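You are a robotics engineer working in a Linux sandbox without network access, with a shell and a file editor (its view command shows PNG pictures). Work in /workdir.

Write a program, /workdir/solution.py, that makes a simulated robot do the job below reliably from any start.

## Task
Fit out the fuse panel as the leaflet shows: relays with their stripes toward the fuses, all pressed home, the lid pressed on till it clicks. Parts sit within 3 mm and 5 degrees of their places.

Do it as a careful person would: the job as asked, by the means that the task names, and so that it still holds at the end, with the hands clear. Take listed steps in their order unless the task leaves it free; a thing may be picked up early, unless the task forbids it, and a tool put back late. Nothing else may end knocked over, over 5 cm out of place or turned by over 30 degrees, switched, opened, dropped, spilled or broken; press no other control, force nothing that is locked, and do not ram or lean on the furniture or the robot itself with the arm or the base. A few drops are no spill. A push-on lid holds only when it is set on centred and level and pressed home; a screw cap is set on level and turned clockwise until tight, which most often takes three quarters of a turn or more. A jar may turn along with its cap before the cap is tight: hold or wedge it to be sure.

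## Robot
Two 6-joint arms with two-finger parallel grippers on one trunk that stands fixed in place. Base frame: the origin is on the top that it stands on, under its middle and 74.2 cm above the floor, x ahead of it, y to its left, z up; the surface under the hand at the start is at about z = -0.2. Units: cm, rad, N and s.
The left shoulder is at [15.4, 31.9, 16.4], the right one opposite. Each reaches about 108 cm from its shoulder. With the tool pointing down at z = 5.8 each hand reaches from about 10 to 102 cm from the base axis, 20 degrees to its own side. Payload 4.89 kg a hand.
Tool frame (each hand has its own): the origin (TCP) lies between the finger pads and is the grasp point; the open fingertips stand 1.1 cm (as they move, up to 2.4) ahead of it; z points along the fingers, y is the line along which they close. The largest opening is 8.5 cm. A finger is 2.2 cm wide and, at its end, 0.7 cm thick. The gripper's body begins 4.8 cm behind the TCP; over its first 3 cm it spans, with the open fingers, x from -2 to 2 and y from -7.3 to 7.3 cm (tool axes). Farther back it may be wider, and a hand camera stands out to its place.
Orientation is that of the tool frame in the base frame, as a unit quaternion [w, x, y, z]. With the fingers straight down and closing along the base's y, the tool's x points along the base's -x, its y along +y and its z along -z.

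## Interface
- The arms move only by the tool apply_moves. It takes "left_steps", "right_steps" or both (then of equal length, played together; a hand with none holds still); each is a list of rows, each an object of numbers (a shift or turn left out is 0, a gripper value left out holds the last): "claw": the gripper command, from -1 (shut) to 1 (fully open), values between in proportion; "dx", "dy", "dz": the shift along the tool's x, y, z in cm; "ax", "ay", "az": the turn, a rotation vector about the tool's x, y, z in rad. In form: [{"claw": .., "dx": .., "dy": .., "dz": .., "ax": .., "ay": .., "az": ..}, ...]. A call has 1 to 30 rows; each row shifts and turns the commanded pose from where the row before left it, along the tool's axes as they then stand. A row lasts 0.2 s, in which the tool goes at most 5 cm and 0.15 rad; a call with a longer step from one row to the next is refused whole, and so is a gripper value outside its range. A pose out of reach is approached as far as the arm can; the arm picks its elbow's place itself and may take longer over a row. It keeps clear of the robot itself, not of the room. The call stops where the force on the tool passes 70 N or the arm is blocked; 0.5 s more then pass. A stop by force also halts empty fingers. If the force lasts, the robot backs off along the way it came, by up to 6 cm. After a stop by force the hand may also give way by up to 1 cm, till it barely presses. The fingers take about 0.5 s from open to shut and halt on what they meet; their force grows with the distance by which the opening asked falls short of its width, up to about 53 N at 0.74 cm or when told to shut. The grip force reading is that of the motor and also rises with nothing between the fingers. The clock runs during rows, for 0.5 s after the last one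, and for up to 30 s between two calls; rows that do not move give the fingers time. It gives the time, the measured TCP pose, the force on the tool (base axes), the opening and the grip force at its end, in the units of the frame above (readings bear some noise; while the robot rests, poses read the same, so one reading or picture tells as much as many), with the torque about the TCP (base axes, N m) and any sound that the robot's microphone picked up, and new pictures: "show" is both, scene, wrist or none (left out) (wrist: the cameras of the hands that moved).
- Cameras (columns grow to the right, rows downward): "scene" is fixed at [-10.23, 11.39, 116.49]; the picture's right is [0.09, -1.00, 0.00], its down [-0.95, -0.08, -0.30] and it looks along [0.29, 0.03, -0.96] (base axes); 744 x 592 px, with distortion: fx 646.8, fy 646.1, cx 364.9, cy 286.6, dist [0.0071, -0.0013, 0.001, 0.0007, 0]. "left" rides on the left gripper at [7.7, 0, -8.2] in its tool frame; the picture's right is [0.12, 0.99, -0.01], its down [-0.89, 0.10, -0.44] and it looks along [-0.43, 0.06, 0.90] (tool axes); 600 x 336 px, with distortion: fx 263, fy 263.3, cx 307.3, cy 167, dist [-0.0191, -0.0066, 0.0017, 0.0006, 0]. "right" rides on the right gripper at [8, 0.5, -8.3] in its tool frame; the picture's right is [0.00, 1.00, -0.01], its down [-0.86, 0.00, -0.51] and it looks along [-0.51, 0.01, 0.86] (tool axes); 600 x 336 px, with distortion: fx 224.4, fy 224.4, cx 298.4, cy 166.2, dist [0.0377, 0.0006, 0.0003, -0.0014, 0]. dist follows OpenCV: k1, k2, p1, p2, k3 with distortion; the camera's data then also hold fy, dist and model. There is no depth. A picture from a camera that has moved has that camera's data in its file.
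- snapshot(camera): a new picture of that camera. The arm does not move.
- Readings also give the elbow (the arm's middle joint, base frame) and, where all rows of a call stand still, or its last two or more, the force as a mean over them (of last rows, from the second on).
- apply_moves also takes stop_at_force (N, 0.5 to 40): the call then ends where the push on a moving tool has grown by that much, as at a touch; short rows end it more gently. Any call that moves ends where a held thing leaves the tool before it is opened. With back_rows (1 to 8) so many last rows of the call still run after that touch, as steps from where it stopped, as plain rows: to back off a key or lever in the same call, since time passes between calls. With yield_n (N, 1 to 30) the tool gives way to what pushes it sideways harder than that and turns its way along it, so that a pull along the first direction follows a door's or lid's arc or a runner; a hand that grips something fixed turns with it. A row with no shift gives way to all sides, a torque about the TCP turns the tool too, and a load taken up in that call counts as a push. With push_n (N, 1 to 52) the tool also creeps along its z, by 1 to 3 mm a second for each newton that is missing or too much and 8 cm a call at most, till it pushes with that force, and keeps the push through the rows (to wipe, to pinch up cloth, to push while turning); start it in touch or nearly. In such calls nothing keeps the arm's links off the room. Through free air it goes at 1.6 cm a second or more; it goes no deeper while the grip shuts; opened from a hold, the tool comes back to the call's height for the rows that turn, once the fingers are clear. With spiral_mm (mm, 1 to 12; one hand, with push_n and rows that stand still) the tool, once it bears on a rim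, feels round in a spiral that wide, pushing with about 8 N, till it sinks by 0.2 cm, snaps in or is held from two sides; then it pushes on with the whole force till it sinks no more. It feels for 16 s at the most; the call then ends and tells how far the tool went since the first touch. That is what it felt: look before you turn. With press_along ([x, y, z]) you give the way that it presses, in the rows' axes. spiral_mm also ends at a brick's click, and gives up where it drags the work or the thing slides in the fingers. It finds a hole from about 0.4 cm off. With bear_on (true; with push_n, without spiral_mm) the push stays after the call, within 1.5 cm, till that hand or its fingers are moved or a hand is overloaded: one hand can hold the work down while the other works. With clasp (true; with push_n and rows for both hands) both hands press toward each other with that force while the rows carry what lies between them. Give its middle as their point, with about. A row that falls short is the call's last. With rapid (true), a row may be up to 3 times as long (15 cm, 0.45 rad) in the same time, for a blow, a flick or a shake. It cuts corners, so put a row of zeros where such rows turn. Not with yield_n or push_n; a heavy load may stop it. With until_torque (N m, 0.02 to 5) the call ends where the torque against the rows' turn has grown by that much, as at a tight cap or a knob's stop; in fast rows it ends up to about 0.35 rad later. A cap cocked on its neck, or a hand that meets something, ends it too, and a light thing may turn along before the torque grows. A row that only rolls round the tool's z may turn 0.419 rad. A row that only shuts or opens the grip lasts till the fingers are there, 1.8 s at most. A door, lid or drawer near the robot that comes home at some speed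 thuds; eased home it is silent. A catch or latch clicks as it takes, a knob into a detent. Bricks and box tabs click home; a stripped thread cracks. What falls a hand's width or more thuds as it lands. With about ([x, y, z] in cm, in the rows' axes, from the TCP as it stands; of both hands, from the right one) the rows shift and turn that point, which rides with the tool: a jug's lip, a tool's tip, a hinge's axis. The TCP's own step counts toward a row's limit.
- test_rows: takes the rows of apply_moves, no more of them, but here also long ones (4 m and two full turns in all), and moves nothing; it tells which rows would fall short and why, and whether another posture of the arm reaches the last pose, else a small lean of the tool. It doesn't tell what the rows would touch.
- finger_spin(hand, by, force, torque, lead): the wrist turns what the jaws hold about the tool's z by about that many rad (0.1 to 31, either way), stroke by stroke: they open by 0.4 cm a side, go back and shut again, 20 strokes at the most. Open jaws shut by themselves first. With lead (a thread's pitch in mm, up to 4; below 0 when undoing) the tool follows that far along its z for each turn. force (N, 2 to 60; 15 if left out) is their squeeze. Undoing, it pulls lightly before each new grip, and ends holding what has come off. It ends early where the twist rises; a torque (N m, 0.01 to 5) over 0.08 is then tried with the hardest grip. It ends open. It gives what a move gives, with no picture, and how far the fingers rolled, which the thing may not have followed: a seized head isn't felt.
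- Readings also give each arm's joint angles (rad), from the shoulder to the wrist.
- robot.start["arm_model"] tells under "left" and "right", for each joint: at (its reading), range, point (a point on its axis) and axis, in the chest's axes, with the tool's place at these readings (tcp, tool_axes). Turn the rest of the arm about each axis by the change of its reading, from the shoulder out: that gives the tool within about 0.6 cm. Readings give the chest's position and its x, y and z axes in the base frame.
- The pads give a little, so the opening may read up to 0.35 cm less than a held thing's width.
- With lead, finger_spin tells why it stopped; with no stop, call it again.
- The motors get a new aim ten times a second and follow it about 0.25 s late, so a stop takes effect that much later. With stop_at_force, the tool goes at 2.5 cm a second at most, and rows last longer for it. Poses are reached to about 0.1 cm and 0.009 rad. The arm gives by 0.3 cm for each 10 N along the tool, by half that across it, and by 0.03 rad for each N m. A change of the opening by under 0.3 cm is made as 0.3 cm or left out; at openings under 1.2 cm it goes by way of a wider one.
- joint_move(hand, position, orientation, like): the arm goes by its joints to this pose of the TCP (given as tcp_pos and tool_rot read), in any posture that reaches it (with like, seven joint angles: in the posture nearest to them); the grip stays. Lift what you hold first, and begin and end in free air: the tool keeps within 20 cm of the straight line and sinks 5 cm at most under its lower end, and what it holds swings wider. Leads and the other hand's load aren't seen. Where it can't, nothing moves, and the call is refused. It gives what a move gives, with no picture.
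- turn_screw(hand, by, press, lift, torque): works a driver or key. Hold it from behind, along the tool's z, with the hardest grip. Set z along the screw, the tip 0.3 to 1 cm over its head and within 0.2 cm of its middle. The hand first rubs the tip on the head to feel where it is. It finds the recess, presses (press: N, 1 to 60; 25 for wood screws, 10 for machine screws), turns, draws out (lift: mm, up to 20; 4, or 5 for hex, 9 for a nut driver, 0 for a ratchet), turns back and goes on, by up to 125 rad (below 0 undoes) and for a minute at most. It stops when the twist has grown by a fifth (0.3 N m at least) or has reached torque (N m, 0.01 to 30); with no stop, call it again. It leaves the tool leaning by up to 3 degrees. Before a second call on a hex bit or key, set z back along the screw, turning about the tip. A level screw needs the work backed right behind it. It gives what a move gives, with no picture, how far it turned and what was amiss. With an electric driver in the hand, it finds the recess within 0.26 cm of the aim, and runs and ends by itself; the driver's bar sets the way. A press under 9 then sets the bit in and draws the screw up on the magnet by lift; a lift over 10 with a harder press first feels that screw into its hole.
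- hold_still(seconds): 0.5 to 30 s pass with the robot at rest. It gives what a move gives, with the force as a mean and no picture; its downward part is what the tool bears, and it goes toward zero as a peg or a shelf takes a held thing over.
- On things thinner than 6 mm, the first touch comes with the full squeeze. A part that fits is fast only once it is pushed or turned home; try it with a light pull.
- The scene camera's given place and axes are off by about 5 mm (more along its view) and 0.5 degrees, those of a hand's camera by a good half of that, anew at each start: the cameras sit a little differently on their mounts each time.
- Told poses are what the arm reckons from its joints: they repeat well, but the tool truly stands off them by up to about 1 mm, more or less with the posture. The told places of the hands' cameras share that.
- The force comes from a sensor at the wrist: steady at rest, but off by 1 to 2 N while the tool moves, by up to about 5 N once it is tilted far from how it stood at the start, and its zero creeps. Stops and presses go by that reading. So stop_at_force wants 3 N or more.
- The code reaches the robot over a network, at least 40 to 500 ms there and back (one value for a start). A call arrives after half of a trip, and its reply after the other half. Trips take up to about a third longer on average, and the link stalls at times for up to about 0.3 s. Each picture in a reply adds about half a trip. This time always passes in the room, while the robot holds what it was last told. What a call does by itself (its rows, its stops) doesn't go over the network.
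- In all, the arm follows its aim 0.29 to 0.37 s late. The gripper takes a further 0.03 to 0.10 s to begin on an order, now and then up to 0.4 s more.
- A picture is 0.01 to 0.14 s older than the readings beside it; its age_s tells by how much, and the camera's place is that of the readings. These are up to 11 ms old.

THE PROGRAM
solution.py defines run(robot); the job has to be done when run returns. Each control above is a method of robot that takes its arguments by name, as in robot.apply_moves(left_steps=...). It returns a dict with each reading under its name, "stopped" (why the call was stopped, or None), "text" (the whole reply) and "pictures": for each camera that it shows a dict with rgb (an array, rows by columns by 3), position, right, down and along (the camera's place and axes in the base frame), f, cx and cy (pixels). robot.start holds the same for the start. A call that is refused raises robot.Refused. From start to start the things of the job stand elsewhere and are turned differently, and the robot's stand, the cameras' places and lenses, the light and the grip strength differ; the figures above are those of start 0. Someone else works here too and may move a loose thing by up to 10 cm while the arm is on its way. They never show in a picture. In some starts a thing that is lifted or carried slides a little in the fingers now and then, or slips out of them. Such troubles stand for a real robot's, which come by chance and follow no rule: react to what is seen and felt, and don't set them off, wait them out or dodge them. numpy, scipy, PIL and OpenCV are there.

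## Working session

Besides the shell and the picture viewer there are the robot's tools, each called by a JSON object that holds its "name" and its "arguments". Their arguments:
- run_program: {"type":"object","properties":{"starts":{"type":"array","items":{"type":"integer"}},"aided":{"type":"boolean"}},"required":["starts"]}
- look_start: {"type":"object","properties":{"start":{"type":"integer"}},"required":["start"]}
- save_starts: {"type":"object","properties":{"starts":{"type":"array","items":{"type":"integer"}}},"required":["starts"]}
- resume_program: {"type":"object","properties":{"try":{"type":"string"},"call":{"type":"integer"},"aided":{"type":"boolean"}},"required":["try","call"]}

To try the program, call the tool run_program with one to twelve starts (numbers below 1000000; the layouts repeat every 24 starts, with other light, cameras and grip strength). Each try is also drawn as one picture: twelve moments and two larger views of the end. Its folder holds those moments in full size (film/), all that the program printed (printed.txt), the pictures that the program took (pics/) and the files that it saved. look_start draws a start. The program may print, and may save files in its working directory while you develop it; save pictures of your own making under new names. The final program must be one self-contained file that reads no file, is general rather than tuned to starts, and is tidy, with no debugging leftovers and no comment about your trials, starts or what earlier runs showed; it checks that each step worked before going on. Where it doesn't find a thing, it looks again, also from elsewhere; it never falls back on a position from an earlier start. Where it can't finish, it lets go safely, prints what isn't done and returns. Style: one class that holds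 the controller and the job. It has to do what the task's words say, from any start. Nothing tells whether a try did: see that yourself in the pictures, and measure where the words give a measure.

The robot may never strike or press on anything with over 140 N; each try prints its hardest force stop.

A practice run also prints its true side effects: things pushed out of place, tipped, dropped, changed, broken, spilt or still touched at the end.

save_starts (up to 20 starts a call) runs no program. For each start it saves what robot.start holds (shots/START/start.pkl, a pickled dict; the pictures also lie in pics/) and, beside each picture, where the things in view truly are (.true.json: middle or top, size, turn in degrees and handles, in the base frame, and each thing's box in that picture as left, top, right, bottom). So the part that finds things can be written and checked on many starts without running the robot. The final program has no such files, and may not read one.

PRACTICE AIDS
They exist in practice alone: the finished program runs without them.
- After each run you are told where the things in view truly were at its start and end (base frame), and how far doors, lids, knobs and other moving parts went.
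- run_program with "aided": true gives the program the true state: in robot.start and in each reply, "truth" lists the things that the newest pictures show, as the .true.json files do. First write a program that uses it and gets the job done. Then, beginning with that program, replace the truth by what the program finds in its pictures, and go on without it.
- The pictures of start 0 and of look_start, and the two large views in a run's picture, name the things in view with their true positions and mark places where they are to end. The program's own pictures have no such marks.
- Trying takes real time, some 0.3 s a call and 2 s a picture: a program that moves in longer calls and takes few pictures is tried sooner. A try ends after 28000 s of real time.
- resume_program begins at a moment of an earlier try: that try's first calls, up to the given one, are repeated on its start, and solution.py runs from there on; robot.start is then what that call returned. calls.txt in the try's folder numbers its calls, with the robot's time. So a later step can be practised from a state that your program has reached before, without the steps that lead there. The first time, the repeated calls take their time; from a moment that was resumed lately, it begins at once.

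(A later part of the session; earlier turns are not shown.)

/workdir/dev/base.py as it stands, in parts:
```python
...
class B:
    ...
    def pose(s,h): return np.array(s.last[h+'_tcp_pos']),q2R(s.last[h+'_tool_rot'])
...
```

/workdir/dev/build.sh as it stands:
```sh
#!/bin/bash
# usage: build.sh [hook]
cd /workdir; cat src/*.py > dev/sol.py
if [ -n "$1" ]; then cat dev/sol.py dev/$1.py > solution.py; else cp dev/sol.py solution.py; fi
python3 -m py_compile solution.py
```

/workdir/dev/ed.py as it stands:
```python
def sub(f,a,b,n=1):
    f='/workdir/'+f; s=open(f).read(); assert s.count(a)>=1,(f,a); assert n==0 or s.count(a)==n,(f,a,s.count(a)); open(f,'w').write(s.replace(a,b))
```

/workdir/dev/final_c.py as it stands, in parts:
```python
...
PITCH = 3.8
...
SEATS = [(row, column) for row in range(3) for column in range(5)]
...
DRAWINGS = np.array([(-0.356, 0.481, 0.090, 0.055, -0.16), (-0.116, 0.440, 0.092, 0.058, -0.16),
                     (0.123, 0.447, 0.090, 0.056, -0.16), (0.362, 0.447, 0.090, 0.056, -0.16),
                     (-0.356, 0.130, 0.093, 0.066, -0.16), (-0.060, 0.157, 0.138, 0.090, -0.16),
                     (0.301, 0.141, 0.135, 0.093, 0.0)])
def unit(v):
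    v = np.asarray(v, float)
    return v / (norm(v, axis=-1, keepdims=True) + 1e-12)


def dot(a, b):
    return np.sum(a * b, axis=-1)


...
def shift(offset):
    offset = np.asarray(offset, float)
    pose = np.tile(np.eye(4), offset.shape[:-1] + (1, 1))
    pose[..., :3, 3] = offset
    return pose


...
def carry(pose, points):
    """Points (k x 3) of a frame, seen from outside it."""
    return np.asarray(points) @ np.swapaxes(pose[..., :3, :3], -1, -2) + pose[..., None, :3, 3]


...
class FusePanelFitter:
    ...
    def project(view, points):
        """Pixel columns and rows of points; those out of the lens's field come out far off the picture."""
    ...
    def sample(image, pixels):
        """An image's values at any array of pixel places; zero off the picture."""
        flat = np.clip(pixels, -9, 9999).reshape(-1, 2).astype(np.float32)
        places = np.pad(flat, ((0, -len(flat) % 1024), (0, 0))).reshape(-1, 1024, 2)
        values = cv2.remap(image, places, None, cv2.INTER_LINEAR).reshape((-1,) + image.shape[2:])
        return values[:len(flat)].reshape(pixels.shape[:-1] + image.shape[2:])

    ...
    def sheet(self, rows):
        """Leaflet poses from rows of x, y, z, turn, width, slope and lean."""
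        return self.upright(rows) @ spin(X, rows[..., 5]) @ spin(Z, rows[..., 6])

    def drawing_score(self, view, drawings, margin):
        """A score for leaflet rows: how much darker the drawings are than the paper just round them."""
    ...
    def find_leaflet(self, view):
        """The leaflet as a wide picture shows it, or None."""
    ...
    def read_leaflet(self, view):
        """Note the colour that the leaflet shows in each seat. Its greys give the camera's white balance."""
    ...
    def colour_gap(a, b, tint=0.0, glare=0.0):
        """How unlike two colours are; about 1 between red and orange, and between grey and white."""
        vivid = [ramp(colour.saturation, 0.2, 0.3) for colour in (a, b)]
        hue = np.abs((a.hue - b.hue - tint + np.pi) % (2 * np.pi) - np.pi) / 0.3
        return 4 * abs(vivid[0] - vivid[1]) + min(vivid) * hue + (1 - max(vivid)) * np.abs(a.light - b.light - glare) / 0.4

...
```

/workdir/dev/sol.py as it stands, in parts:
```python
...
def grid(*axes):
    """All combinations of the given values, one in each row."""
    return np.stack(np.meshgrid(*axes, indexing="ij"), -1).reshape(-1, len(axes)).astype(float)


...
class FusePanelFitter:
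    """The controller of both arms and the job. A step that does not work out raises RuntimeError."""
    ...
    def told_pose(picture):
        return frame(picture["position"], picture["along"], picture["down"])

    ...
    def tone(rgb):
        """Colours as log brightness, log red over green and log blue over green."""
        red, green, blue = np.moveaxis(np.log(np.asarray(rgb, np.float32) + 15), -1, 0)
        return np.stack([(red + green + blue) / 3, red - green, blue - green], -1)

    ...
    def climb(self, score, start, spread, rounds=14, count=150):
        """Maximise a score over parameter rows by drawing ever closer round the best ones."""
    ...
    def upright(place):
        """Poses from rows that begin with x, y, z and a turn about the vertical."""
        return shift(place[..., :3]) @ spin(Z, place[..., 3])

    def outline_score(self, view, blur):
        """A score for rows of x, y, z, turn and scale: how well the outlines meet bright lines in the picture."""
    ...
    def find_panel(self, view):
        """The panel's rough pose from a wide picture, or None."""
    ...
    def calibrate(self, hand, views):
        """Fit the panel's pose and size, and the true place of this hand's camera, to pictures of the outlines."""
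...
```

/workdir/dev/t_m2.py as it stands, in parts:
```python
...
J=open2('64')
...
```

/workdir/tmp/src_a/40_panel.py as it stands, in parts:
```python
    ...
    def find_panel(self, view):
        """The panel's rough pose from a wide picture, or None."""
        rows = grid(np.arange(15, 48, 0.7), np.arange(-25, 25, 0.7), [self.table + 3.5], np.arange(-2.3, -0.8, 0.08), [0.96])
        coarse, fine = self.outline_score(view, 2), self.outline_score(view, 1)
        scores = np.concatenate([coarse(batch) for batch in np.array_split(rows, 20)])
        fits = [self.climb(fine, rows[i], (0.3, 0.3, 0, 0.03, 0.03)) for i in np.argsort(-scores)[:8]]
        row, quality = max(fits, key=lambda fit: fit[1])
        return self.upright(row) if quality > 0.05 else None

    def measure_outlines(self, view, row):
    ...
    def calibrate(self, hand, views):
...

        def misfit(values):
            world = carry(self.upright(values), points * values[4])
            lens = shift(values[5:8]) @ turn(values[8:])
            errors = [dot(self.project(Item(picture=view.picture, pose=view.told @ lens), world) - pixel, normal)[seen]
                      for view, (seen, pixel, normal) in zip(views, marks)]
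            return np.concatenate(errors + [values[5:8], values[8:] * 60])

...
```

```bash
cd /workdir && cat dev/off.py dev/mont.py; grep -n "def find_landmarks" -A 32 src/*.py; cat src/00_head.py; head -c 1500 runs/051_start180/pics/005_right.json; head -40 runs/051_start180/calls.txt
```

```text
import sys,pickle,glob,time,re
sys.path.insert(0,'/workdir/dev')
from sol import *
np.set_printoptions(precision=2,suppress=True,linewidth=190)
def runs(pat='runs/01*'):
    return sorted(glob.glob('/workdir/'+pat+'/rec.pkl'))
def opened(f):
    d=pickle.load(open(f,'rb'))
    class R: start=d['start']
    J=FusePanelFitter(R); J.data=d; J.name=f.split('/')[-2]
    return J
def view(J,r):
    p=dict(r['picture'],rgb=cv2.imdecode(r['picture']['rgb'],1))
    J.reply=r['reply']; J.robot.snapshot=lambda camera:{'pictures':{camera:p}}
    v=J.look(r['hand']); v.tag=r['tag']; v.truth=r['truth']; v.reply=r['reply']; return v
def views(J,tag,hand=None):
    return [view(J,r) for r in J.data['rec'] if (r['tag']==tag or r['tag'][0]==tag) and hand in (None,r['hand'])]
def mont(ims,n,f='/workdir/tmp/a.png',s=1):
    h=max(i.shape[0] for i in ims);w=max(i.shape[1] for i in ims)
    ims=[np.pad(i if i.ndim==3 else np.dstack([i]*3),((0,h-i.shape[0]+2),(0,w-i.shape[1]+2),(0,0))) for i in ims]
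    ims+= [0*ims[0]]*(-len(ims)%n)
    m=np.vstack([np.hstack(ims[i:i+n]) for i in range(0,len(ims),n)]).clip(0,255).astype(np.uint8)
    if s!=1: m=cv2.resize(m,None,fx=s,fy=s,interpolation=cv2.INTER_AREA if s<1 else cv2.INTER_CUBIC)
    cv2.imwrite(f,m[...,::-1])
import os
def allruns(): return [f for f in runs()+runs('old/011*') if 'start40' not in f and not re.search('011_start3[12]',f)]
def ready(f):
    J=opened(f); c=f.replace('rec.pkl','cal.pkl')
    if os.path.exists(c): vars(J).update(pickle.load(open(c,'rb'))); return J
    w=views(J,'wide'); J.panel=J.find_panel(w[0]); J.scale=.96; J.pal={}
    for h in ('right','left'): J.calibrate(h,views(J,'cal',h))
    J.leaflet=J.find_leaflet(views(J,'wide')[1])
    for h in ('right','left'):
        v=views(J,'leaf',h)
        if v: J.pal[h]=J.read_leaflet(v[0])
        else:
            m={k:np.median(np.vstack([x.picture['rgb'][:200].reshape(-1,3) for x in views(J,'survey',k)])+.1,0) for k in HANDS}
            g=J.white['right']*m['left']/m['right']; J.white[h]=g/g.mean(); J.pal[h]=J.pal['right']/J.white['right']*J.white[h]
    pickle.dump({k:vars(J)[k] for k in 'panel scale table lens panel_for leaflet white pal mounts'.split()},open(c,'wb'))
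    return J
import sys,pickle,cv2,numpy as np
d=sys.argv[1];ims=[]
for n in sys.argv[2:]:
    im=list(pickle.load(open(f'{d}/{n}.pkl','rb'))['pictures'].values())[0]['rgb'][::-1,::-1,::-1]
    im=cv2.resize((255*(im[:,120:480]/255.)**.8).astype(np.uint8),(414,386),interpolation=cv2.INTER_CUBIC);cv2.putText(im,n,(5,380),0,.7,(0,0,255),2);ims.append(im)
while len(ims)%3: ims.append(ims[0]*0)
cv2.imwrite('tmp/a.png',np.vstack([np.hstack(ims[i:i+3]) for i in range(0,len(ims),3)]))
src/55_survey.py:8:    def find_landmarks(self):
src/55_survey.py-9-        """Find the panel and the leaflet from high up."""
src/55_survey.py-10-        view = self.look_at(26 * X + self.stray(3), Z, 48, down=X, loyalty=30)
src/55_survey.py-11-        self.panel = self.find_panel(view)
src/55_survey.py-12-        if self.panel is None:
src/55_survey.py-13-            raise RuntimeError("the panel is not in sight")
src/55_survey.py-14-        view = self.look_at((55, 0, 10) + self.stray(3), (-0.8, 0, 1), 48, [view.hand], X, loyalty=30)
src/55_survey.py-15-        self.leaflet = self.find_leaflet(view)
src/55_survey.py-16-        if self.leaflet is None:
src/55_survey.py-17-            raise RuntimeError("the leaflet is not in sight")
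src/55_survey.py-18-        self.headroom = 7.5
src/55_survey.py-19-        return view
src/55_survey.py-20-
src/55_survey.py-21-    def study_leaflet(self, hand):
src/55_survey.py-22-        _, up, facing, _ = self.leaflet.pose[:3].T
src/55_survey.py-23-        target = carry(self.leaflet.pose, [np.multiply((0.2, 0.14, 0), self.leaflet.size[0]) + self.stray(0.7)])[0]
src/55_survey.py-24-        self.read_leaflet(self.look_at(target, facing, 21, [hand], unit(up * (1, 1, 0)), loyalty=20))
src/55_survey.py-25-
src/55_survey.py-26-    def survey(self):
src/55_survey.py-27-        """Look over the whole bench and note everything on it. The corners that the arms hide are left for when a part is missing."""
src/55_survey.py-28-        right, back, _, middle = self.panel[:3].T
src/55_survey.py-29-        views = []
src/55_survey.py-30-        for hand in HANDS:
src/55_survey.py-31-            side = INWARD[hand]
src/55_survey.py-32-            stations = [(middle + side * u * right + v * back - 4 * Z, Z - 0.35 * np.sign(v) * back, back)
src/55_survey.py-33-                        for u, v in ((10, 2), (13, 15), (40, 17), (42, -6), (13, -16))]
src/55_survey.py-34-            for target, toward, down in stations + [((10, 26 * side, 0), (0.3, -0.3 * side, 1), X)]:
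src/55_survey.py-35-                views.append(self.look_at(target + self.stray(2), toward + self.stray(0.1), 31, [hand], down, loyalty=10))
src/55_survey.py-36-        self.large = {}
src/55_survey.py-37-        for kind in ("lid", "fuse holder", "relay holder"):
src/55_survey.py-38-            self.note_large(kind, views)
src/55_survey.py-39-        corners = [self.shoulder(hand) + (x, y * INWARD[hand], 0) for x, y in ((-9, 9), (-9, -9), (9, -9)) for hand in HANDS]
src/55_survey.py-40-        self.hunches = self.note_parts(views, middle, 99)[1][:6] + corners
"""Fit out the fuse panel as its leaflet shows.

One hand picks a part up as it lies, the other takes it over by its head and plugs it in.
Lengths are in cm, angles in rad, forces in N; poses are 4 x 4 matrices in the base frame.
"""
from contextlib import suppress
from itertools import product
from types import SimpleNamespace as Item

import cv2
import numpy as np
from numpy.linalg import inv, norm
from scipy.optimize import least_squares, linear_sum_assignment
from scipy.spatial.transform import Rotation

X, Y, Z = np.eye(3)
HANDS = ("left", "right")
OTHER = {"left": "right", "right": "left"}
INWARD = {"left": -1, "right": 1}
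ROW_KEYS = ("dx", "dy", "dz", "ax", "ay", "az")
STILL = {"dx": 0.0}
WIDEST = 8.5
PARTED = 1.2
STANDOFF = 7.0
STIFFNESS = 33.0
CELL = 0.4

# Joint limits, narrowed so that the arm keeps away from its singular postures.
JOINT_LOW = np.array([-1.7, -1.3, 0.35, -1.0, 0.35, -2.95])
JOINT_HIGH = np.array([2.6, 1.6, 2.75, 4.6, 2.7, 2.95])
JOINT_COST = np.array([2.0, 2.0, 1.5, 1.0, 1.0, 1.0])

# The kit at scale 1. A part's frame has its origin on the head, z along the pins, x along the
# row and y away from a relay's stripe. The panel's frame lies on its top, y toward the relays.
PITCH = 3.8
ROWS = (4.2, -0.4, -4.4)
PANEL_HEIGHT = 4.0
LEDGE_HEIGHT = 2.6
OUTLINE = {"relay": (3.12, 3.12), "fuse": (3.165, 1.165)}
BODY = {"relay": (2.8, 2.8, 2.53), "fuse": (2.92, 0.89, 2.16), "lid": (5.6, 1.6, 2.0),
        "fuse holder": (21.0, 10.0, 2.0), "relay holder": (22.6, 5.2, 2.0)}
BELOW_BODY = {"relay": (1.8, 2.0, 1.17), "fuse": (2.5, 0.2, 1.27), "lid": (20.85, 14.25, 4.8)}
PINS = {"relay": ((0, -0.85, Y), (-0.84, 0, Y), (0.84, 0, Y), (0, 0.85, X)), "fuse": ((-0.82, 0, X), (0.82, 0, X))}
PIN_WIDTH = {"relay": 0.63, "fuse": 0.82}
SEATS = [(row, column) for row in range(3) for column in range(5)]

# The strokes printed on a relay's head, as two ends and a thickness: stripe, switch symbol, "12 V".
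RELAY_PRINT = ((-0.95, -0.97, 0.95, -0.97, 0.43), (-0.9, -0.4, -0.35, -0.4, 0.02), (0.9, -0.4, 0.3, -0.4, 0.02),
               (0.3, -0.4, -0.3, 0, 0.02), (0.7, 0.35, 0.7, 0.95, 0.14), (0.05, 0.37, 0.4, 0.37, 0.12),
               (0.4, 0.4, 0.08, 0.8, 0.12), (0.1, 0.92, 0.38, 0.92, 0.1), (-0.62, 0.35, -0.4, 0.95, 0.1),
               (-0.62, 0.35, -0.86, 0.95, 0.1))

# The leaflet leans back. Its drawings, in sheet widths from the middle of its foot: middle, half
# size and tilt. The last two show the finished panel, aslant and from above.
LEAFLET_SLOPE = 1.04
LEAFLET_HEIGHT = 0.71
DRAWINGS = np.array([(-0.356, 0.481, 0.090, 0.055, -0.16), (-0.116, 0.440, 0.092, 0.058, -0.16),
                     (0.123, 0.447, 0.090, 0.056, -0.16), (0.362, 0.447, 0.090, 0.056, -0.16),
                     (-0.356, 0.130, 0.093, 0.066, -0.16), (-0.060, 0.157, 0.138, 0.090, -0.16),
                     (0.301, 0.141, 0.135, 0.093, 0.0)])
{"position": [26.81, -1.46, 47.95], "right": [0.0818, 0.9962, 0.0294], "down": [0.9874, -0.0851, 0.1332], "along": [0.1353, 0.0182, -0.9906], "f": 204.1, "cx": 286.0, "cy": 173.4, "fy": 204.3, "dist": [0.0278, 0.0041, 0.0013, -0.0007, 0], "model": "radial", "age_s": 0.04}1 1.8 s apply_moves
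2 3.4 s apply_moves
3 6.6 s apply_moves
4 6.8 s snapshot
5 10.2 s apply_moves
6 10.5 s snapshot
7 14.9 s apply_moves
8 15.2 s snapshot
9 19.2 s apply_moves
10 19.4 s snapshot
11 22.1 s apply_moves
12 22.4 s snapshot
13 26.6 s apply_moves
14 26.9 s snapshot
15 31.6 s apply_moves
16 31.9 s snapshot
17 36.9 s apply_moves
18 37.1 s snapshot
19 41.1 s apply_moves
20 41.4 s snapshot
21 44.2 s apply_moves
22 44.4 s snapshot
23 48.7 s apply_moves
24 48.9 s snapshot
25 52.7 s apply_moves
26 56.7 s apply_moves
27 57.0 s snapshot
28 60.8 s apply_moves
29 61.0 s snapshot
30 63.1 s apply_moves
31 63.4 s snapshot
32 66.3 s apply_moves
33 66.6 s snapshot
34 69.6 s apply_moves
35 69.8 s snapshot
36 73.2 s apply_moves
37 73.4 s snapshot
38 76.8 s apply_moves
39 80.5 s apply_moves
40 80.7 s snapshot
```

```bash
cd /workdir && python3 - <<'E'
import cv2, numpy as np
n=['005_right','007_right','010_right','012_right','015_right','023_left','025_left','028_left']
im=[cv2.imread(f'runs/051_start180/pics/{k}.png') for k in n]
for i,k in zip(im,n): cv2.putText(i,k,(5,15),0,0.5,(0,255,255),1)
cv2.imwrite('tmp/m180.png',np.vstack([np.hstack(im[i:i+2]) for i in range(0,8,2)]))
E
```

```text
(no output)
```

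View /workdir/tmp/m180.png

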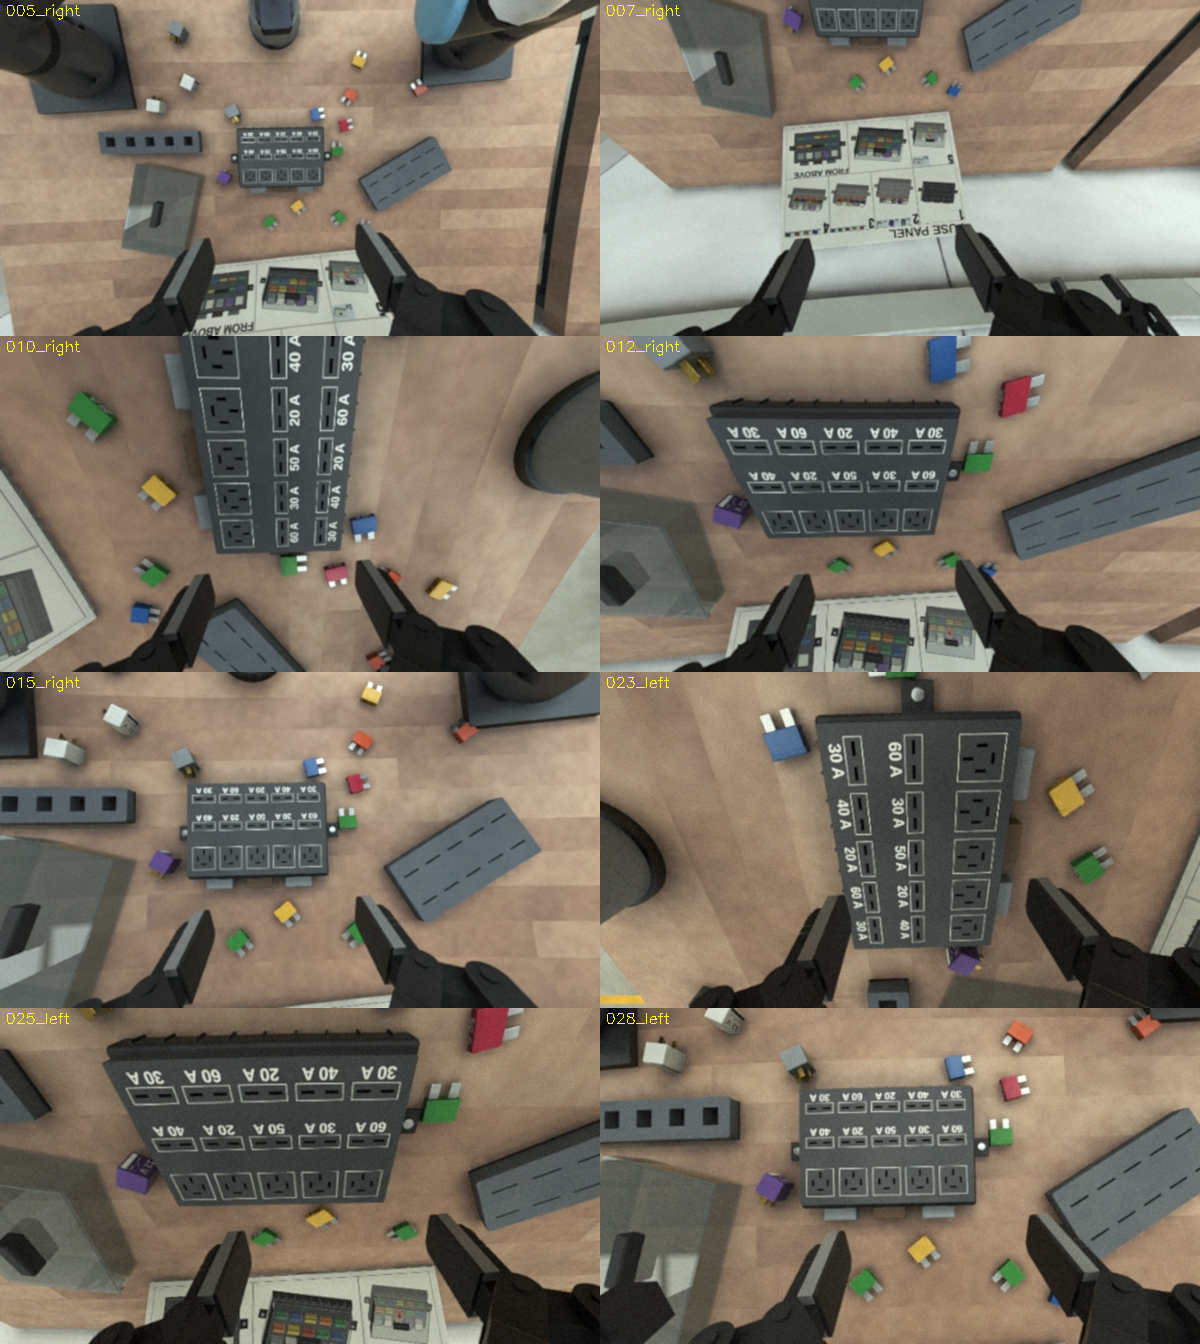

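```bash
cd /workdir && sed -n 1,60p src/10_body.py; ls runs | wc -l; ls runs | sed 's/_start.*//' | uniq -c | tr '\n' ' '; ls shots | wc -l; nproc
```

```text
class FusePanelFitter:
    """The controller of both arms and the job. A step that does not work out raises RuntimeError."""

    def __init__(self, robot):
        self.robot = robot
        self.reply = robot.start
        self.random = np.random.default_rng(0)
        self.aim = {hand: self.tool(hand) for hand in HANDS}
        self.mounts = {hand: [inv(self.tool(hand)) @ self.told_pose(robot.start["pictures"][hand])] for hand in HANDS}
        self.lens = {hand: np.eye(4) for hand in HANDS}
        self.rays = {}
        self.white = {}
        self.wood = {}
        self.held = {hand: None for hand in HANDS}
        self.way_out = {}
        self.clicks = 0
        self.setbacks = 0
        self.scale = 0.96
        self.table = 0.0
        self.headroom = 30.0
        self.panel = None
        self.panel_for = {}
        self.leaflet = None
        self.large = {}
        self.parts = []
        self.lost_at = None
        self.hunches = []
        self.dead_ends = []
        self.shoves = []
        self.plan = {}
        self.seated = {}
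        self.lid_on = False

    # ------------------------------------------------------------------ the robot's shape

    def tool(self, hand):
        pose = shift(self.reply[hand + "_tcp_pos"])
        pose[:3, :3] = Rotation.from_quat(np.roll(self.reply[hand + "_tool_rot"], -1)).as_matrix()
        return pose

    def joints(self, hand):
        return np.delete(self.reply[hand + "_joint angles"], 2)

    def opening(self, hand):
        return float(np.clip(self.reply[hand + "_gripper_width"], 0, WIDEST))

    @staticmethod
    def tip(opening):
        """How far the fingertips stand ahead of the TCP; the fingers swing on links."""
        return np.sqrt(5.715 ** 2 - (opening / 2 - 0.55) ** 2) - 3.285

    def shoulder(self, hand):
        return np.add(self.robot.start["arm_model"][hand]["point"][0], self.robot.start["chest position"])

    def forward(self, hand, joints):
        """The tool's pose and the corners of the arm's links at these joint angles."""
        side = INWARD[hand]
        pan, lift, elbow, pitch, yaw, roll = np.moveaxis(np.asarray(joints)[..., None], -2, 0)
188
      1 004       1 006       1 007       1 008       1 009      12 012       8 013       1 014       8 015       1 016       2 017       8 018       1 019       1 020       1 021      10 022       4 023       1 024      12 025       1 026       1 027      12 028       1 029       1 030       1 031       1 032       1 033      12 034       1 035       1 036      12 037      12 038      12 039       1 041       4 042       4 043       1 044      12 045       1 046       1 047       1 048       1 049       6 050      12 051 29
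2
```

```bash
cd /workdir && cat > dev/pv.py <<'E'
import sys,json,glob,os,pickle,time
sys.path.insert(0,'/workdir/dev')
from sol import *
np.set_printoptions(precision=2,suppress=True,linewidth=190)
START=pickle.load(open(sorted(glob.glob('/workdir/shots/*/start.pkl'))[0],'rb'))
def fitter():
    class R: start=START
    return FusePanelFitter(R)
def load(J,f):
    p=json.load(open(f[:-3]+'json')); p['rgb']=cv2.imread(f)[...,::-1].copy()
    told=J.told_pose(p); robot=np.full(p['rgb'].shape[:2],999,np.float32)
    return Item(hand='left' if 'left' in f else 'right',picture=p,told=told,pose=told,robot=robot,name=f,tone=J.tone(cv2.GaussianBlur(p["rgb"].astype(np.float32), (0, 0), 0.7)))
def pics(run): return [f for f in sorted(glob.glob(run+'/pics/*.png'),key=lambda f:int(os.path.basename(f).split('_')[0])) if not os.path.basename(f).startswith('000')]
RUNS=[r for b in '022 025 028 034 037 038 039 045 051'.split() for r in sorted(glob.glob('/workdir/runs/%s_*'%b))]
E
cat > dev/t_panel.py <<'E'
from pv import *
run='/workdir/runs/051_start180'; J=fitter(); P=pics(run); v=load(J,P[0])
rows = grid(np.arange(15, 48, 0.7), np.arange(-25, 25, 0.7), [J.table + 3.5], np.arange(-2.3, -0.8, 0.08), [0.96])
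coarse, fine = J.outline_score(v, 2), J.outline_score(v, 1)
scores = np.concatenate([coarse(b) for b in np.array_split(rows, 20)])
for i in np.argsort(-scores)[:24]:
    r,q=J.climb(fine, rows[i], (0.3, 0.3, 0, 0.03, 0.03)); print(rows[i],round(scores[i],4),r,round(q,4))
J.panel=J.find_panel(v); print(J.panel[:3,3])
V=[load(J,f) for f in P[2:6]]
mo=J.measure_outlines
def m(view,row):
    o=mo(view,row); print('  ',row,o[0].reshape(3,5,8).mean((0,2))); return o
J.measure_outlines=m
for y in (2.5,-1.0):
    J.panel=J.upright(np.array([29.2,y,3.5,-1.62])); J.scale=.96; J.panel_for={}
    J.calibrate('right',V); print(J.panel[:3,3],J.scale)
E
cd dev && python3 t_panel.py
```

```text
[29.   -4.7   3.5  -1.66  0.96] 0.0456 [29.05 -4.91  3.5  -1.63  0.92] 0.0902
[29.   -4.    3.5  -1.66  0.96] 0.0451 [29.05 -4.91  3.5  -1.63  0.92] 0.0903
[29.7   1.6   3.5  -1.66  0.96] 0.0421 [29.48  1.93  3.5  -1.63  0.92] 0.0915
[29.7   0.9   3.5  -1.66  0.96] 0.0409 [29.49  1.92  3.5  -1.63  0.92] 0.0914
[29.   -3.3   3.5  -1.66  0.96] 0.0408 [29.31 -4.59  3.5  -1.64  0.87] 0.078
[29.7   2.3   3.5  -1.66  0.96] 0.0406 [29.48  1.93  3.5  -1.63  0.92] 0.0915
[29.7   0.9   3.5  -1.58  0.96] 0.04 [29.48  1.92  3.5  -1.63  0.92] 0.0913
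[29.7   0.2   3.5  -1.66  0.96] 0.0396 [29.57  0.    3.5  -1.65  0.91] 0.0628
[29.   -4.    3.5  -1.58  0.96] 0.0391 [29.05 -4.91  3.5  -1.63  0.92] 0.0902
[29.   -4.7   3.5  -1.58  0.96] 0.0386 [29.05 -4.91  3.5  -1.63  0.92] 0.0902
[29.   -3.3   3.5  -1.58  0.96] 0.0384 [29.04 -4.92  3.5  -1.63  0.92] 0.0902
[29.7   1.6   3.5  -1.58  0.96] 0.0378 [29.48  1.92  3.5  -1.63  0.92] 0.0915
[29.    0.9   3.5  -1.66  0.96] 0.0371 [29.48  1.93  3.5  -1.63  0.92] 0.0914
[29.    0.2   3.5  -1.66  0.96] 0.037 [29.57  0.    3.5  -1.65  0.91] 0.0628
[29.7   0.2   3.5  -1.58  0.96] 0.0363 [29.48  1.93  3.5  -1.63  0.92] 0.0914
[29.7   5.1   3.5  -1.66  0.96] 0.0361 [29.68  5.39  3.5  -1.63  0.92] 0.0685
[29.    0.9   3.5  -1.58  0.96] 0.036 [29.48  1.93  3.5  -1.63  0.92] 0.0913
[29.7   5.1   3.5  -1.58  0.96] 0.0359 [29.68  5.39  3.5  -1.63  0.92] 0.0685
[29.7   4.4   3.5  -1.58  0.96] 0.0357 [29.68  5.39  3.5  -1.63  0.92] 0.0685
[29.   -5.4   3.5  -1.66  0.96] 0.0353 [29.05 -4.91  3.5  -1.63  0.92] 0.0904
[29.   -4.    3.5  -1.74  0.96] 0.0352 [29.05 -4.91  3.5  -1.63  0.92] 0.0902
[29.   -5.4   3.5  -1.58  0.96] 0.0349 [29.04 -4.91  3.5  -1.63  0.92] 0.0904
[29.   -8.2   3.5  -1.66  0.96] 0.0346 [28.83 -8.4   3.5  -1.63  0.93] 0.0681
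[29.   -1.2   3.5  -1.66  0.96] 0.0341 [29.29 -1.49  3.5  -1.63  0.91] 0.112
[29.48  1.93  3.5 ]
   [29.89  2.32  3.5  -1.63  0.88] [0.   0.88 0.96 1.   0.96]
   [29.18  2.17  3.5  -1.63  0.88] [0.   0.92 0.88 0.92 0.92]
   [29.68  2.13  3.5  -1.64  0.9 ] [0.   0.88 0.88 0.79 0.79]
   [29.23  2.66  3.5  -1.63  0.88] [0.   1.   0.96 0.96 0.88]
[29.57  2.52  2.82] 0.9296684690351275
   [29.69 -1.03  3.5  -1.63  0.88] [0.88 0.96 1.   0.96 0.5 ]
   [28.98 -1.16  3.5  -1.63  0.88] [0.92 0.88 0.92 0.92 1.  ]
   [29.47 -1.29  3.5  -1.63  0.9 ] [0.88 0.88 0.79 0.79 0.83]
   [29.02 -0.68  3.5  -1.63  0.88] [1.   0.96 0.96 0.88 0.96]
[29.38 -1.01  2.83] 0.9304990003633766
```

```bash
cd /workdir && python3 - <<'E'
import sys; sys.path.insert(0,'dev')
from ed import sub
sub('src/40_panel.py', '''        """The panel's rough pose from a wide picture, or None."""
        rows = grid(np.arange(15, 48, 0.7), np.arange(-25, 25, 0.7), [self.table + 3.5], np.arange(-2.3, -0.8, 0.08), [0.96])
        coarse, fine = self.outline_score(view, 2), self.outline_score(view, 1)
        scores = np.concatenate([coarse(batch) for batch in np.array_split(rows, 20)])
        fits = [self.climb(fine, rows[i], (0.3, 0.3, 0, 0.03, 0.03)) for i in np.argsort(-scores)[:8]]
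        row, quality = max(fits, key=lambda fit: fit[1])
        return self.upright(row) if quality > 0.05 else None
''', '''        """The panel's rough pose from a wide picture, or None. Its columns look alike, so the fit is also tried whole columns aside."""
        rows = grid(np.arange(15, 48, 0.7), np.arange(-25, 25, 0.7), [self.table + 3.5], np.arange(-2.3, -0.8, 0.08), (0.92, 0.98))
        coarse, fine = self.outline_score(view, 2), self.outline_score(view, 1)

        def best_fit(starts):
            return max((self.climb(fine, start, (0.3, 0.3, 0, 0.03, 0.03)) for start in starts), key=lambda fit: fit[1])

        scores = np.concatenate([coarse(batch) for batch in np.array_split(rows, 40)])
        row, _ = best_fit(rows[np.argsort(-scores)[:12]])
        column = np.append(PITCH * row[4] * self.upright(row)[:3, 0], (0, 0))
        row, quality = best_fit(row + np.outer(range(-2, 3), column))
        return self.upright(row) if quality > 0.05 else None
''')
sub('src/40_panel.py', '''
        def misfit(values):
            world = carry(self.upright(values), points * values[4])
''', '''        if np.max([seen.reshape(len(SEATS), -1).mean(1) for seen, _, _ in marks], 0).min() < 0.6:
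            raise RuntimeError("a socket is not where the panel was taken to be")

        def misfit(values):
            world = carry(self.upright(values), points * values[4])
''')
sub('src/55_survey.py', "        self.panel = self.find_panel(view)\n", "        self.panel, self.panel_for = self.find_panel(view), {}\n")
E
dev/build.sh; cat > dev/t_panel2.py <<'E'
from pv import *
from multiprocessing import Pool
def one(run):
    J=fitter(); P=pics(run)
    if len(P)<12: return run+' no pics'
    v=load(J,P[0]); t=time.time(); log=[]
    cl=J.climb
    def c(*a,**k): r=cl(*a,**k); log.append(r); return r
    J.climb=c; pose=J.find_panel(v); t=time.time()-t
    q=np.sort([l[1] for l in log[-5:]])[::-1]; pick=np.argmax([l[1] for l in log[-5:]])-2
    mo=J.measure_outlines; seen=[]
    def m(view,row): o=mo(view,row); seen.append(o[0].reshape(15,8).mean(1)); return o
    J.measure_outlines=m; out=[]
    for off in (0,-1,1):
        J.panel=pose@shift(off*3.8*max(log[:17],key=lambda l:l[1])[0][4]*X); J.scale=.96; J.panel_for={}; seen.clear()
        V=[load(J,f) for f in P[2:6]]
        try: J.calibrate(V[0].hand,V); ok='ok'
        except RuntimeError as e: ok='NO'
        out.append('%s %.2f'%(ok,np.max(seen,0).min()))
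    return '%s t%.1f q%.3f ratio %.2f pick %d | %s'%(run.split('/')[-1],t,q[0],q[1]/q[0],pick,' | '.join(out))
with Pool(2) as p: R=p.map(one,RUNS)
open('/workdir/tmp/panel2.txt','w').write('\n'.join(R)+'\n')
E
cd dev && OMP_NUM_THREADS=1 timeout 570 python3 t_panel2.py; cd ..; wc -l tmp/panel2.txt; awk '{print $7,$9,$10,$12,$15}' tmp/panel2.txt | sort | uniq -c; sort -k5 -n tmp/panel2.txt | tail -4; sort -k3 tmp/panel2.txt | head -4; awk '{print $13; print $16}' tmp/panel2.txt | sort | uniq -c
```

```text
106 tmp/panel2.txt
      3 0 ok 0.88 NO NO
    103 0 ok 1.00 NO NO
034_start120 t1.4 q0.159 ratio 0.88 pick 0 | ok 1.00 | NO 0.00 | NO 0.00
034_start131 t1.5 q0.168 ratio 0.88 pick 0 | ok 1.00 | NO 0.00 | NO 0.00
051_start179 t1.4 q0.101 ratio 0.88 pick 0 | ok 1.00 | NO 0.00 | NO 0.00
038_start155 t1.3 q0.154 ratio 0.89 pick 0 | ok 1.00 | NO 0.00 | NO 0.00
051_start179 t1.4 q0.101 ratio 0.88 pick 0 | ok 1.00 | NO 0.00 | NO 0.00
045_start174 t1.4 q0.102 ratio 0.77 pick 0 | ok 1.00 | NO 0.00 | NO 0.00
034_start114 t1.3 q0.102 ratio 0.80 pick 0 | ok 1.00 | NO 0.00 | NO 0.00
028_start114 t1.4 q0.104 ratio 0.82 pick 0 | ok 1.00 | NO 0.00 | NO 0.00
    212 0.00
```

```bash
cd /workdir && cat src/45_leaflet.py && sed -n 40,200p src/55_survey.py
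```

```text
    # ------------------------------------------------------------------ the leaflet

    def sheet(self, rows):
        """Leaflet poses from rows of x, y, z, turn, width, slope and lean."""
        return self.upright(rows) @ spin(X, rows[..., 5]) @ spin(Z, rows[..., 6])

    def drawing_score(self, view, drawings, margin):
        """A score for leaflet rows: how much darker the drawings are than the paper just round them."""
        ring = np.array([(a, b, 0) for edge in (-1, 1) for along in (-0.8, -0.4, 0.4, 0.8) for a, b in ((edge, along), (along, edge))])
        inner, outer = (np.vstack([carry(shift((u, v, 0)) @ spin(Z, tilt), ring * (wide + grow, high + grow, 0))
                                   for u, v, wide, high, tilt in drawings]) for grow in (-margin, margin))
        light = cv2.GaussianBlur(view.tone[..., 0], (0, 0), 1.5)

        def score(rows):
            ink, paper = (self.sample(light, self.project(view, carry(self.sheet(rows), points * rows[:, 4, None, None])))
                          for points in (inner, outer))
            return np.mean(np.tanh(2 * (paper - ink)) * (ink > 2), 1)
        return score

    def find_leaflet(self, view):
        """The leaflet as a wide picture shows it, or None."""
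        rows = grid(np.arange(38, 70, 1.2), np.arange(-35, 35, 1.2), [self.table], np.arange(-2.1, -1, 0.1), [43], [LEAFLET_SLOPE], [0])
        coarse, fine = self.drawing_score(view, DRAWINGS, 0.025), self.drawing_score(view, DRAWINGS, 0.012)
        scores = np.concatenate([coarse(batch) for batch in np.array_split(rows, 20)])
        fits = [self.climb(fine, rows[i], (0.8, 0.8, 0, 0.05, 1.5, 0, 0)) for i in np.argsort(-scores)[:6]]
        row, quality = max(fits, key=lambda fit: fit[1])
        return Item(row=row, pose=self.sheet(row), size=(row[4], LEAFLET_HEIGHT * row[4])) if quality > 0.5 else None

    def hue(self, hand, rgb):
        """The hue angle and the saturation of colours that this hand's camera saw."""
        red, green, blue = balanced = np.moveaxis(rgb / self.white[hand], -1, 0)
        return np.arctan2(np.sqrt(3) * (green - blue), 2 * red - green - blue), 1 - balanced.min(0) / (balanced.max(0) + 1e-6)

    def read_leaflet(self, view):
        """Note the colour that the leaflet shows in each seat. Its greys give the camera's white balance."""
        row = self.climb(self.drawing_score(view, DRAWINGS[-2:], 0.02), self.leaflet.row, (0.7, 0.7, 0.7, 0.02, 0, 0.01, 0.01))[0]
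        row, quality = self.climb(self.drawing_score(view, DRAWINGS[-1:], 0.004), row, (0.2, 0.2, 0.2, 0.01, 0, 0.01, 0.01), 20)
        spots = np.array([(0.302 + 0.0487 * (column - 2), (0.1955, 0.1365, 0.0855)[line], 0) for line, column in SEATS])
        spots[SEATS.index((1, 2))] = (-0.061, 0.176, 0)  # from above, the lid's handle hides this seat
        patches = carry(self.sheet(row), (spots[:, None] + grid(np.linspace(-0.006, 0.006, 7), (-0.002, 0, 0.002), [0])) * row[4])
        if quality < 0.5 or not self.in_sight(view, patches).all():
            raise RuntimeError("the leaflet cannot be read")
        rgb = view.picture["rgb"].astype(np.float32)
        page = carry(self.sheet(row), grid(np.linspace(-0.2, 0.48, 60), np.linspace(0.02, 0.5, 40), [0]) * row[4])
        greys = self.sample(rgb, self.project(view, page[self.in_sight(view, page)]))
        greys = greys[(greys.max(1) < 245) & (greys.min(1) > 30)]
        self.white[view.hand] = np.median(greys / greys.mean(1, keepdims=True), 0)
        colours = np.median(self.sample(rgb, self.project(view, patches)), 1)
        (hues, saturations), lights = self.hue(view.hand, colours), self.tone(colours)[:, 0]
        lights += 0.35 - np.average(lights, weights=np.exp(-20 * saturations))
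        self.plan = {seat: Item(hue=hues[i], saturation=saturations[i], light=lights[i]) for i, seat in enumerate(SEATS)}
        self.hunches = self.note_parts(views, middle, 99)[1][:6] + corners

    def look_round(self, point, direction, distance, count):
        """Pictures of a point from several sides."""
        sides = carry(spin(Z, np.arctan2(direction[1], direction[0]) + 2 * np.pi * np.arange(count) / count), [(0.45, 0, 1)])
        views = [self.look_at(point, sides[0, 0], distance)]
        return views + [self.look_at(point, side, distance, [views[0].hand]) for side in sides[1:, 0]]

    def note_large(self, kind, views):
        for view in views:
            self.appraise(view, self.fixtures(self.large.get(kind)))
        thing = self.find_large(kind, views)
        if thing:
            self.large[kind] = thing
        return thing

    def note_parts(self, views, centre, radius):
        """Bring the list of loose parts up to date; tells those that the views show, and the unclear spots."""
        for view in views:
            self.appraise(view, self.fixtures())
        (found, unclear), kept = self.find_parts(views, centre, radius), []
        for old in self.parts:
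            place = self.middle(old)
            same = [new for new in found if norm(self.middle(new) - place) < 1.8]
            for new in same:
                new.failures = old.failures
            watched = norm(place - centre) < radius - 1 and self.nearest_views(views, place, 1)
            gone = norm(place - centre) < 1 or (watched and self.chart(views, place) < 0.4)
            kept += [old] * (not same and not gone)
        self.parts = kept + found
        return found, unclear

    def part_for(self, seat, near):
        """The loose part for a seat, or None. The real colours lie a little off the printed ones, all the same way."""
        tint, glare = grid(np.linspace(-0.35, 0.35, 15), np.linspace(-0.3, 0.4, 8)).T
        seats = [seat] + [other for other in SEATS if other not in self.seated and other != seat]

        def misfit(part, place):
            return np.minimum(self.colour_gap(part.colour, self.plan[place], tint, glare), 3) ** 2 + 9 * (part.kind != self.seat_kind(place))

        costs = np.full((len(tint), len(seats), len(self.parts) + len(seats)), 6.0)
        for (i, place), (j, part) in product(enumerate(seats), enumerate(self.parts)):
            doubt = 2 * ramp(-part.quality, -0.58, -0.42) * (1 + part.failures)
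            costs[:, i, j] = misfit(part, place) + doubt + (i == 0) * (0.1 * (norm(self.middle(part) - near) > 4) + 0.06 * min(part.failures, 3))
        pairings = [linear_sum_assignment(cost) for cost in costs]
        totals = [cost[pairs].sum() for cost, pairs in zip(costs, pairings)] + tint ** 2 + glare ** 2
        totals += sum(misfit(part, place) for place, part in self.seated.items())
        choice = pairings[totals.argmin()][1][0]
        return self.parts[choice] if choice < len(self.parts) else None

    def locate(self, seat):
        """The part for a seat, just seen from close by."""
        place, surveyed = self.panel[:3, 3], False
        for _ in range(12):
            part = self.part_for(seat, place)
            if part:
                place = self.middle(part)
                seen, _ = self.note_parts(self.look_round(place, part.pose[:3, 2] + self.stray(0.2 + part.failures), 19, 2), place, 8)
                part = self.part_for(seat, place)
                if any(part is new for new in seen) and norm(self.middle(part) - place) < 4:
                    return part
                self.lost_at = place
            elif self.lost_at is not None or self.hunches:
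                place = self.hunches.pop(0) if self.lost_at is None else self.lost_at
                place, self.lost_at = np.append(place[:2], self.table + 1), None
                self.note_parts(self.look_round(place, self.stray(1), 30, 3), place, 22)
            elif not surveyed:
                self.survey()
                surveyed = True
        raise RuntimeError("the part is not to be found")

    def locate_lid(self):
        """The lid, just seen from close by."""
        for _ in range(4):
            if "lid" not in self.large and self.lost_at is None:
                self.survey()
                self.lost_at = self.panel[:3, 3]
            place = self.middle(self.large.pop("lid")) if "lid" in self.large else self.lost_at
            place, self.lost_at = np.append(place[:2], self.table + 5), None
            lid = self.find_lid(self.look_round(place, self.stray(1), 30, 4), place)
            if lid:
                self.large["lid"] = lid
                if norm((self.middle(lid) - place)[:2]) < 6:
                    return lid
        raise RuntimeError("the lid is not to be found")
```

```bash
cd /workdir && cat > dev/t_leaf2.py <<'E'
from pv import *
from multiprocessing import Pool
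def one(run):
    J=fitter(); P=pics(run); V=[load(J,f) for f in P[:12]]
    J.panel=J.find_panel(V[0]); log=[]
    cl=J.climb
    def c(*a,**k): r=cl(*a,**k); log.append(r); return r
    J.climb=c; J.leaflet=J.find_leaflet(V[1]); q0=max(l[1] for l in log); r0=J.leaflet.row
    n0=sum(norm(l[0][:2]-r0[:2])<1.5 for l in log)
    fine=J.drawing_score(V[1],DRAWINGS,0.012); right=J.leaflet.pose[:3,0]
    alias=max(cl(fine,r0+np.r_[s*0.24*r0[4]*right,0,0,0,0],(0.8,0.8,0,0.05,1.5,0,0))[1] for s in (-1,1))
    plans=[]; qs=[]
    try:
        for W in (V[2:7],V[7:12]):
            h=W[0].hand; J.calibrate(h,W[:4])
            for v in (V[1],W[4]): v.pose=v.told@J.lens[v.hand]
            J.leaflet=J.find_leaflet(V[1]) or J.leaflet
            J.read_leaflet(W[4]); qs.append(log[-1][1]); plans.append(J.plan)
    except RuntimeError as e: return dict(run=run,err=str(e))
    gap=max(J.colour_gap(plans[0][s],plans[1][s]) for s in SEATS)
    return dict(run=run,q0=q0,n0=n0,alias=alias,qs=qs,gap=gap,plans=plans,state={k:vars(J)[k] for k in 'panel scale table lens panel_for leaflet white plan'.split()})
with Pool(2) as p: R=p.map(one,RUNS)
pickle.dump(R,open('/workdir/tmp/leaf2.pkl','wb'))
print([(r['run'][-12:],r['err']) for r in R if 'err' in r]); R=[r for r in R if 'err' not in r]
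for k in 'q0 n0 alias gap'.split(): print(k,np.percentile([r[k] for r in R],[0,2,10,50,90,98,100]))
print('qs',np.percentile([r['qs'] for r in R],[0,2,10,50,100]))
E
cd dev && OMP_NUM_THREADS=1 timeout 570 python3 t_leaf2.py; grep -n "def colour_gap" -A 12 ../src/*.py
```

```text
[]
q0 [0.71 0.72 0.74 0.77 0.78 0.79 0.79]
n0 [6. 6. 6. 6. 6. 6. 6.]
alias [0.34 0.35 0.37 0.39 0.42 0.43 0.44]
gap [0.08 0.14 0.19 0.32 0.52 0.62 0.64]
qs [0.73 0.76 0.78 0.83 0.88]
../src/50_things.py:147:    def colour_gap(a, b, tint=0.0, glare=0.0):
../src/50_things.py-148-        """How unlike two colours are; about 1 between red and orange, and between grey and white."""
../src/50_things.py-149-        vivid = [ramp(colour.saturation, 0.2, 0.3) for colour in (a, b)]
../src/50_things.py-150-        hue = np.abs((a.hue - b.hue - tint + np.pi) % (2 * np.pi) - np.pi) / 0.3
../src/50_things.py-151-        return 4 * abs(vivid[0] - vivid[1]) + min(vivid) * hue + (1 - max(vivid)) * np.abs(a.light - b.light - glare) / 0.4
../src/50_things.py-152-
../src/50_things.py-153-    def chart(self, views, cells):
../src/50_things.py-154-        """For points over the bench, how surely an unknown thing is there."""
../src/50_things.py-155-        total, weight = 0, 1e-6
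../src/50_things.py-156-        for view in views:
../src/50_things.py-157-            trust = self.in_sight(view, cells, view.depth) / np.sum((cells - view.pose[:3, 3]) ** 2, -1)
../src/50_things.py-158-            total, weight = total + trust * self.sample(view.layers[..., 3], self.project(view, cells)), weight + trust
../src/50_things.py-159-        return np.float32(total / weight)
```

```bash
cd /workdir && cat > dev/sheet.py <<'E'
from pv import *
from multiprocessing import Pool
def one(run):
    J=fitter(); P=pics(run); V=[load(J,f) for f in P[:12]]
    J.panel=J.find_panel(V[0]); J.leaflet=J.find_leaflet(V[1]); log=[]; cl=J.climb
    def c(*a,**k): r=cl(*a,**k); log.append(r); return r
    J.climb=c
    for W in (V[2:7],V[7:12]):
        J.calibrate(W[0].hand,W[:4])
        for v in (V[1],W[4]): v.pose=v.told@J.lens[v.hand]
        J.leaflet=J.find_leaflet(V[1]) or J.leaflet; J.read_leaflet(W[4])
    row=log[-1][0]; v=V[11]; H,Wd=190,290
    g=grid(np.linspace(0.235,0.055,H),np.linspace(0.166,0.438,Wd),[0])[:,(1,0,2)]*row[4]
    a=J.sample(v.picture['rgb'].astype(np.float32),J.project(v,carry(J.sheet(row),g))).reshape(H,Wd,3)/J.white[v.hand]
    for f in P[::-1]:
        p=json.load(open(f[:-3]+'json')); d=J.panel[:3,3]-p['position']
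        if 25<norm(d)<31 and -unit(d)[2]>0.95 and np.dot(p['down'],J.panel[:3,1])>0.85 and abs(unit(d)@p['right'])<0.15: break
    v=load(J,f); v.pose=v.told@J.lens[v.hand]
    g=grid(np.linspace(7,-7,H),np.linspace(-10.6,10.6,Wd),[2.3])[:,(1,0,2)]*J.scale
    b=J.sample(v.picture['rgb'].astype(np.float32),J.project(v,carry(J.panel,g))).reshape(H,Wd,3)/J.white[v.hand]
    m=np.pad((255*(np.hstack([a,b]).clip(0,255)/255)**0.8).astype(np.uint8),((14,2),(0,14),(0,0)))
    cv2.putText(m,run.split('/')[-1]+' '+os.path.basename(f),(2,11),0,0.42,(255,255,0),1); return m
runs=sorted(glob.glob('/workdir/runs/%s_*'%sys.argv[1]))
with Pool(2) as p: R=p.map(one,runs)
R+=[0*R[0]]*(len(R)%2)
cv2.imwrite('/workdir/tmp/sheet_%s.png'%sys.argv[1],np.vstack([np.hstack(R[i:i+2]) for i in range(0,len(R),2)])[...,::-1])
E
cd dev && OMP_NUM_THREADS=1 python3 sheet.py 051
```

```text
(no output)
```

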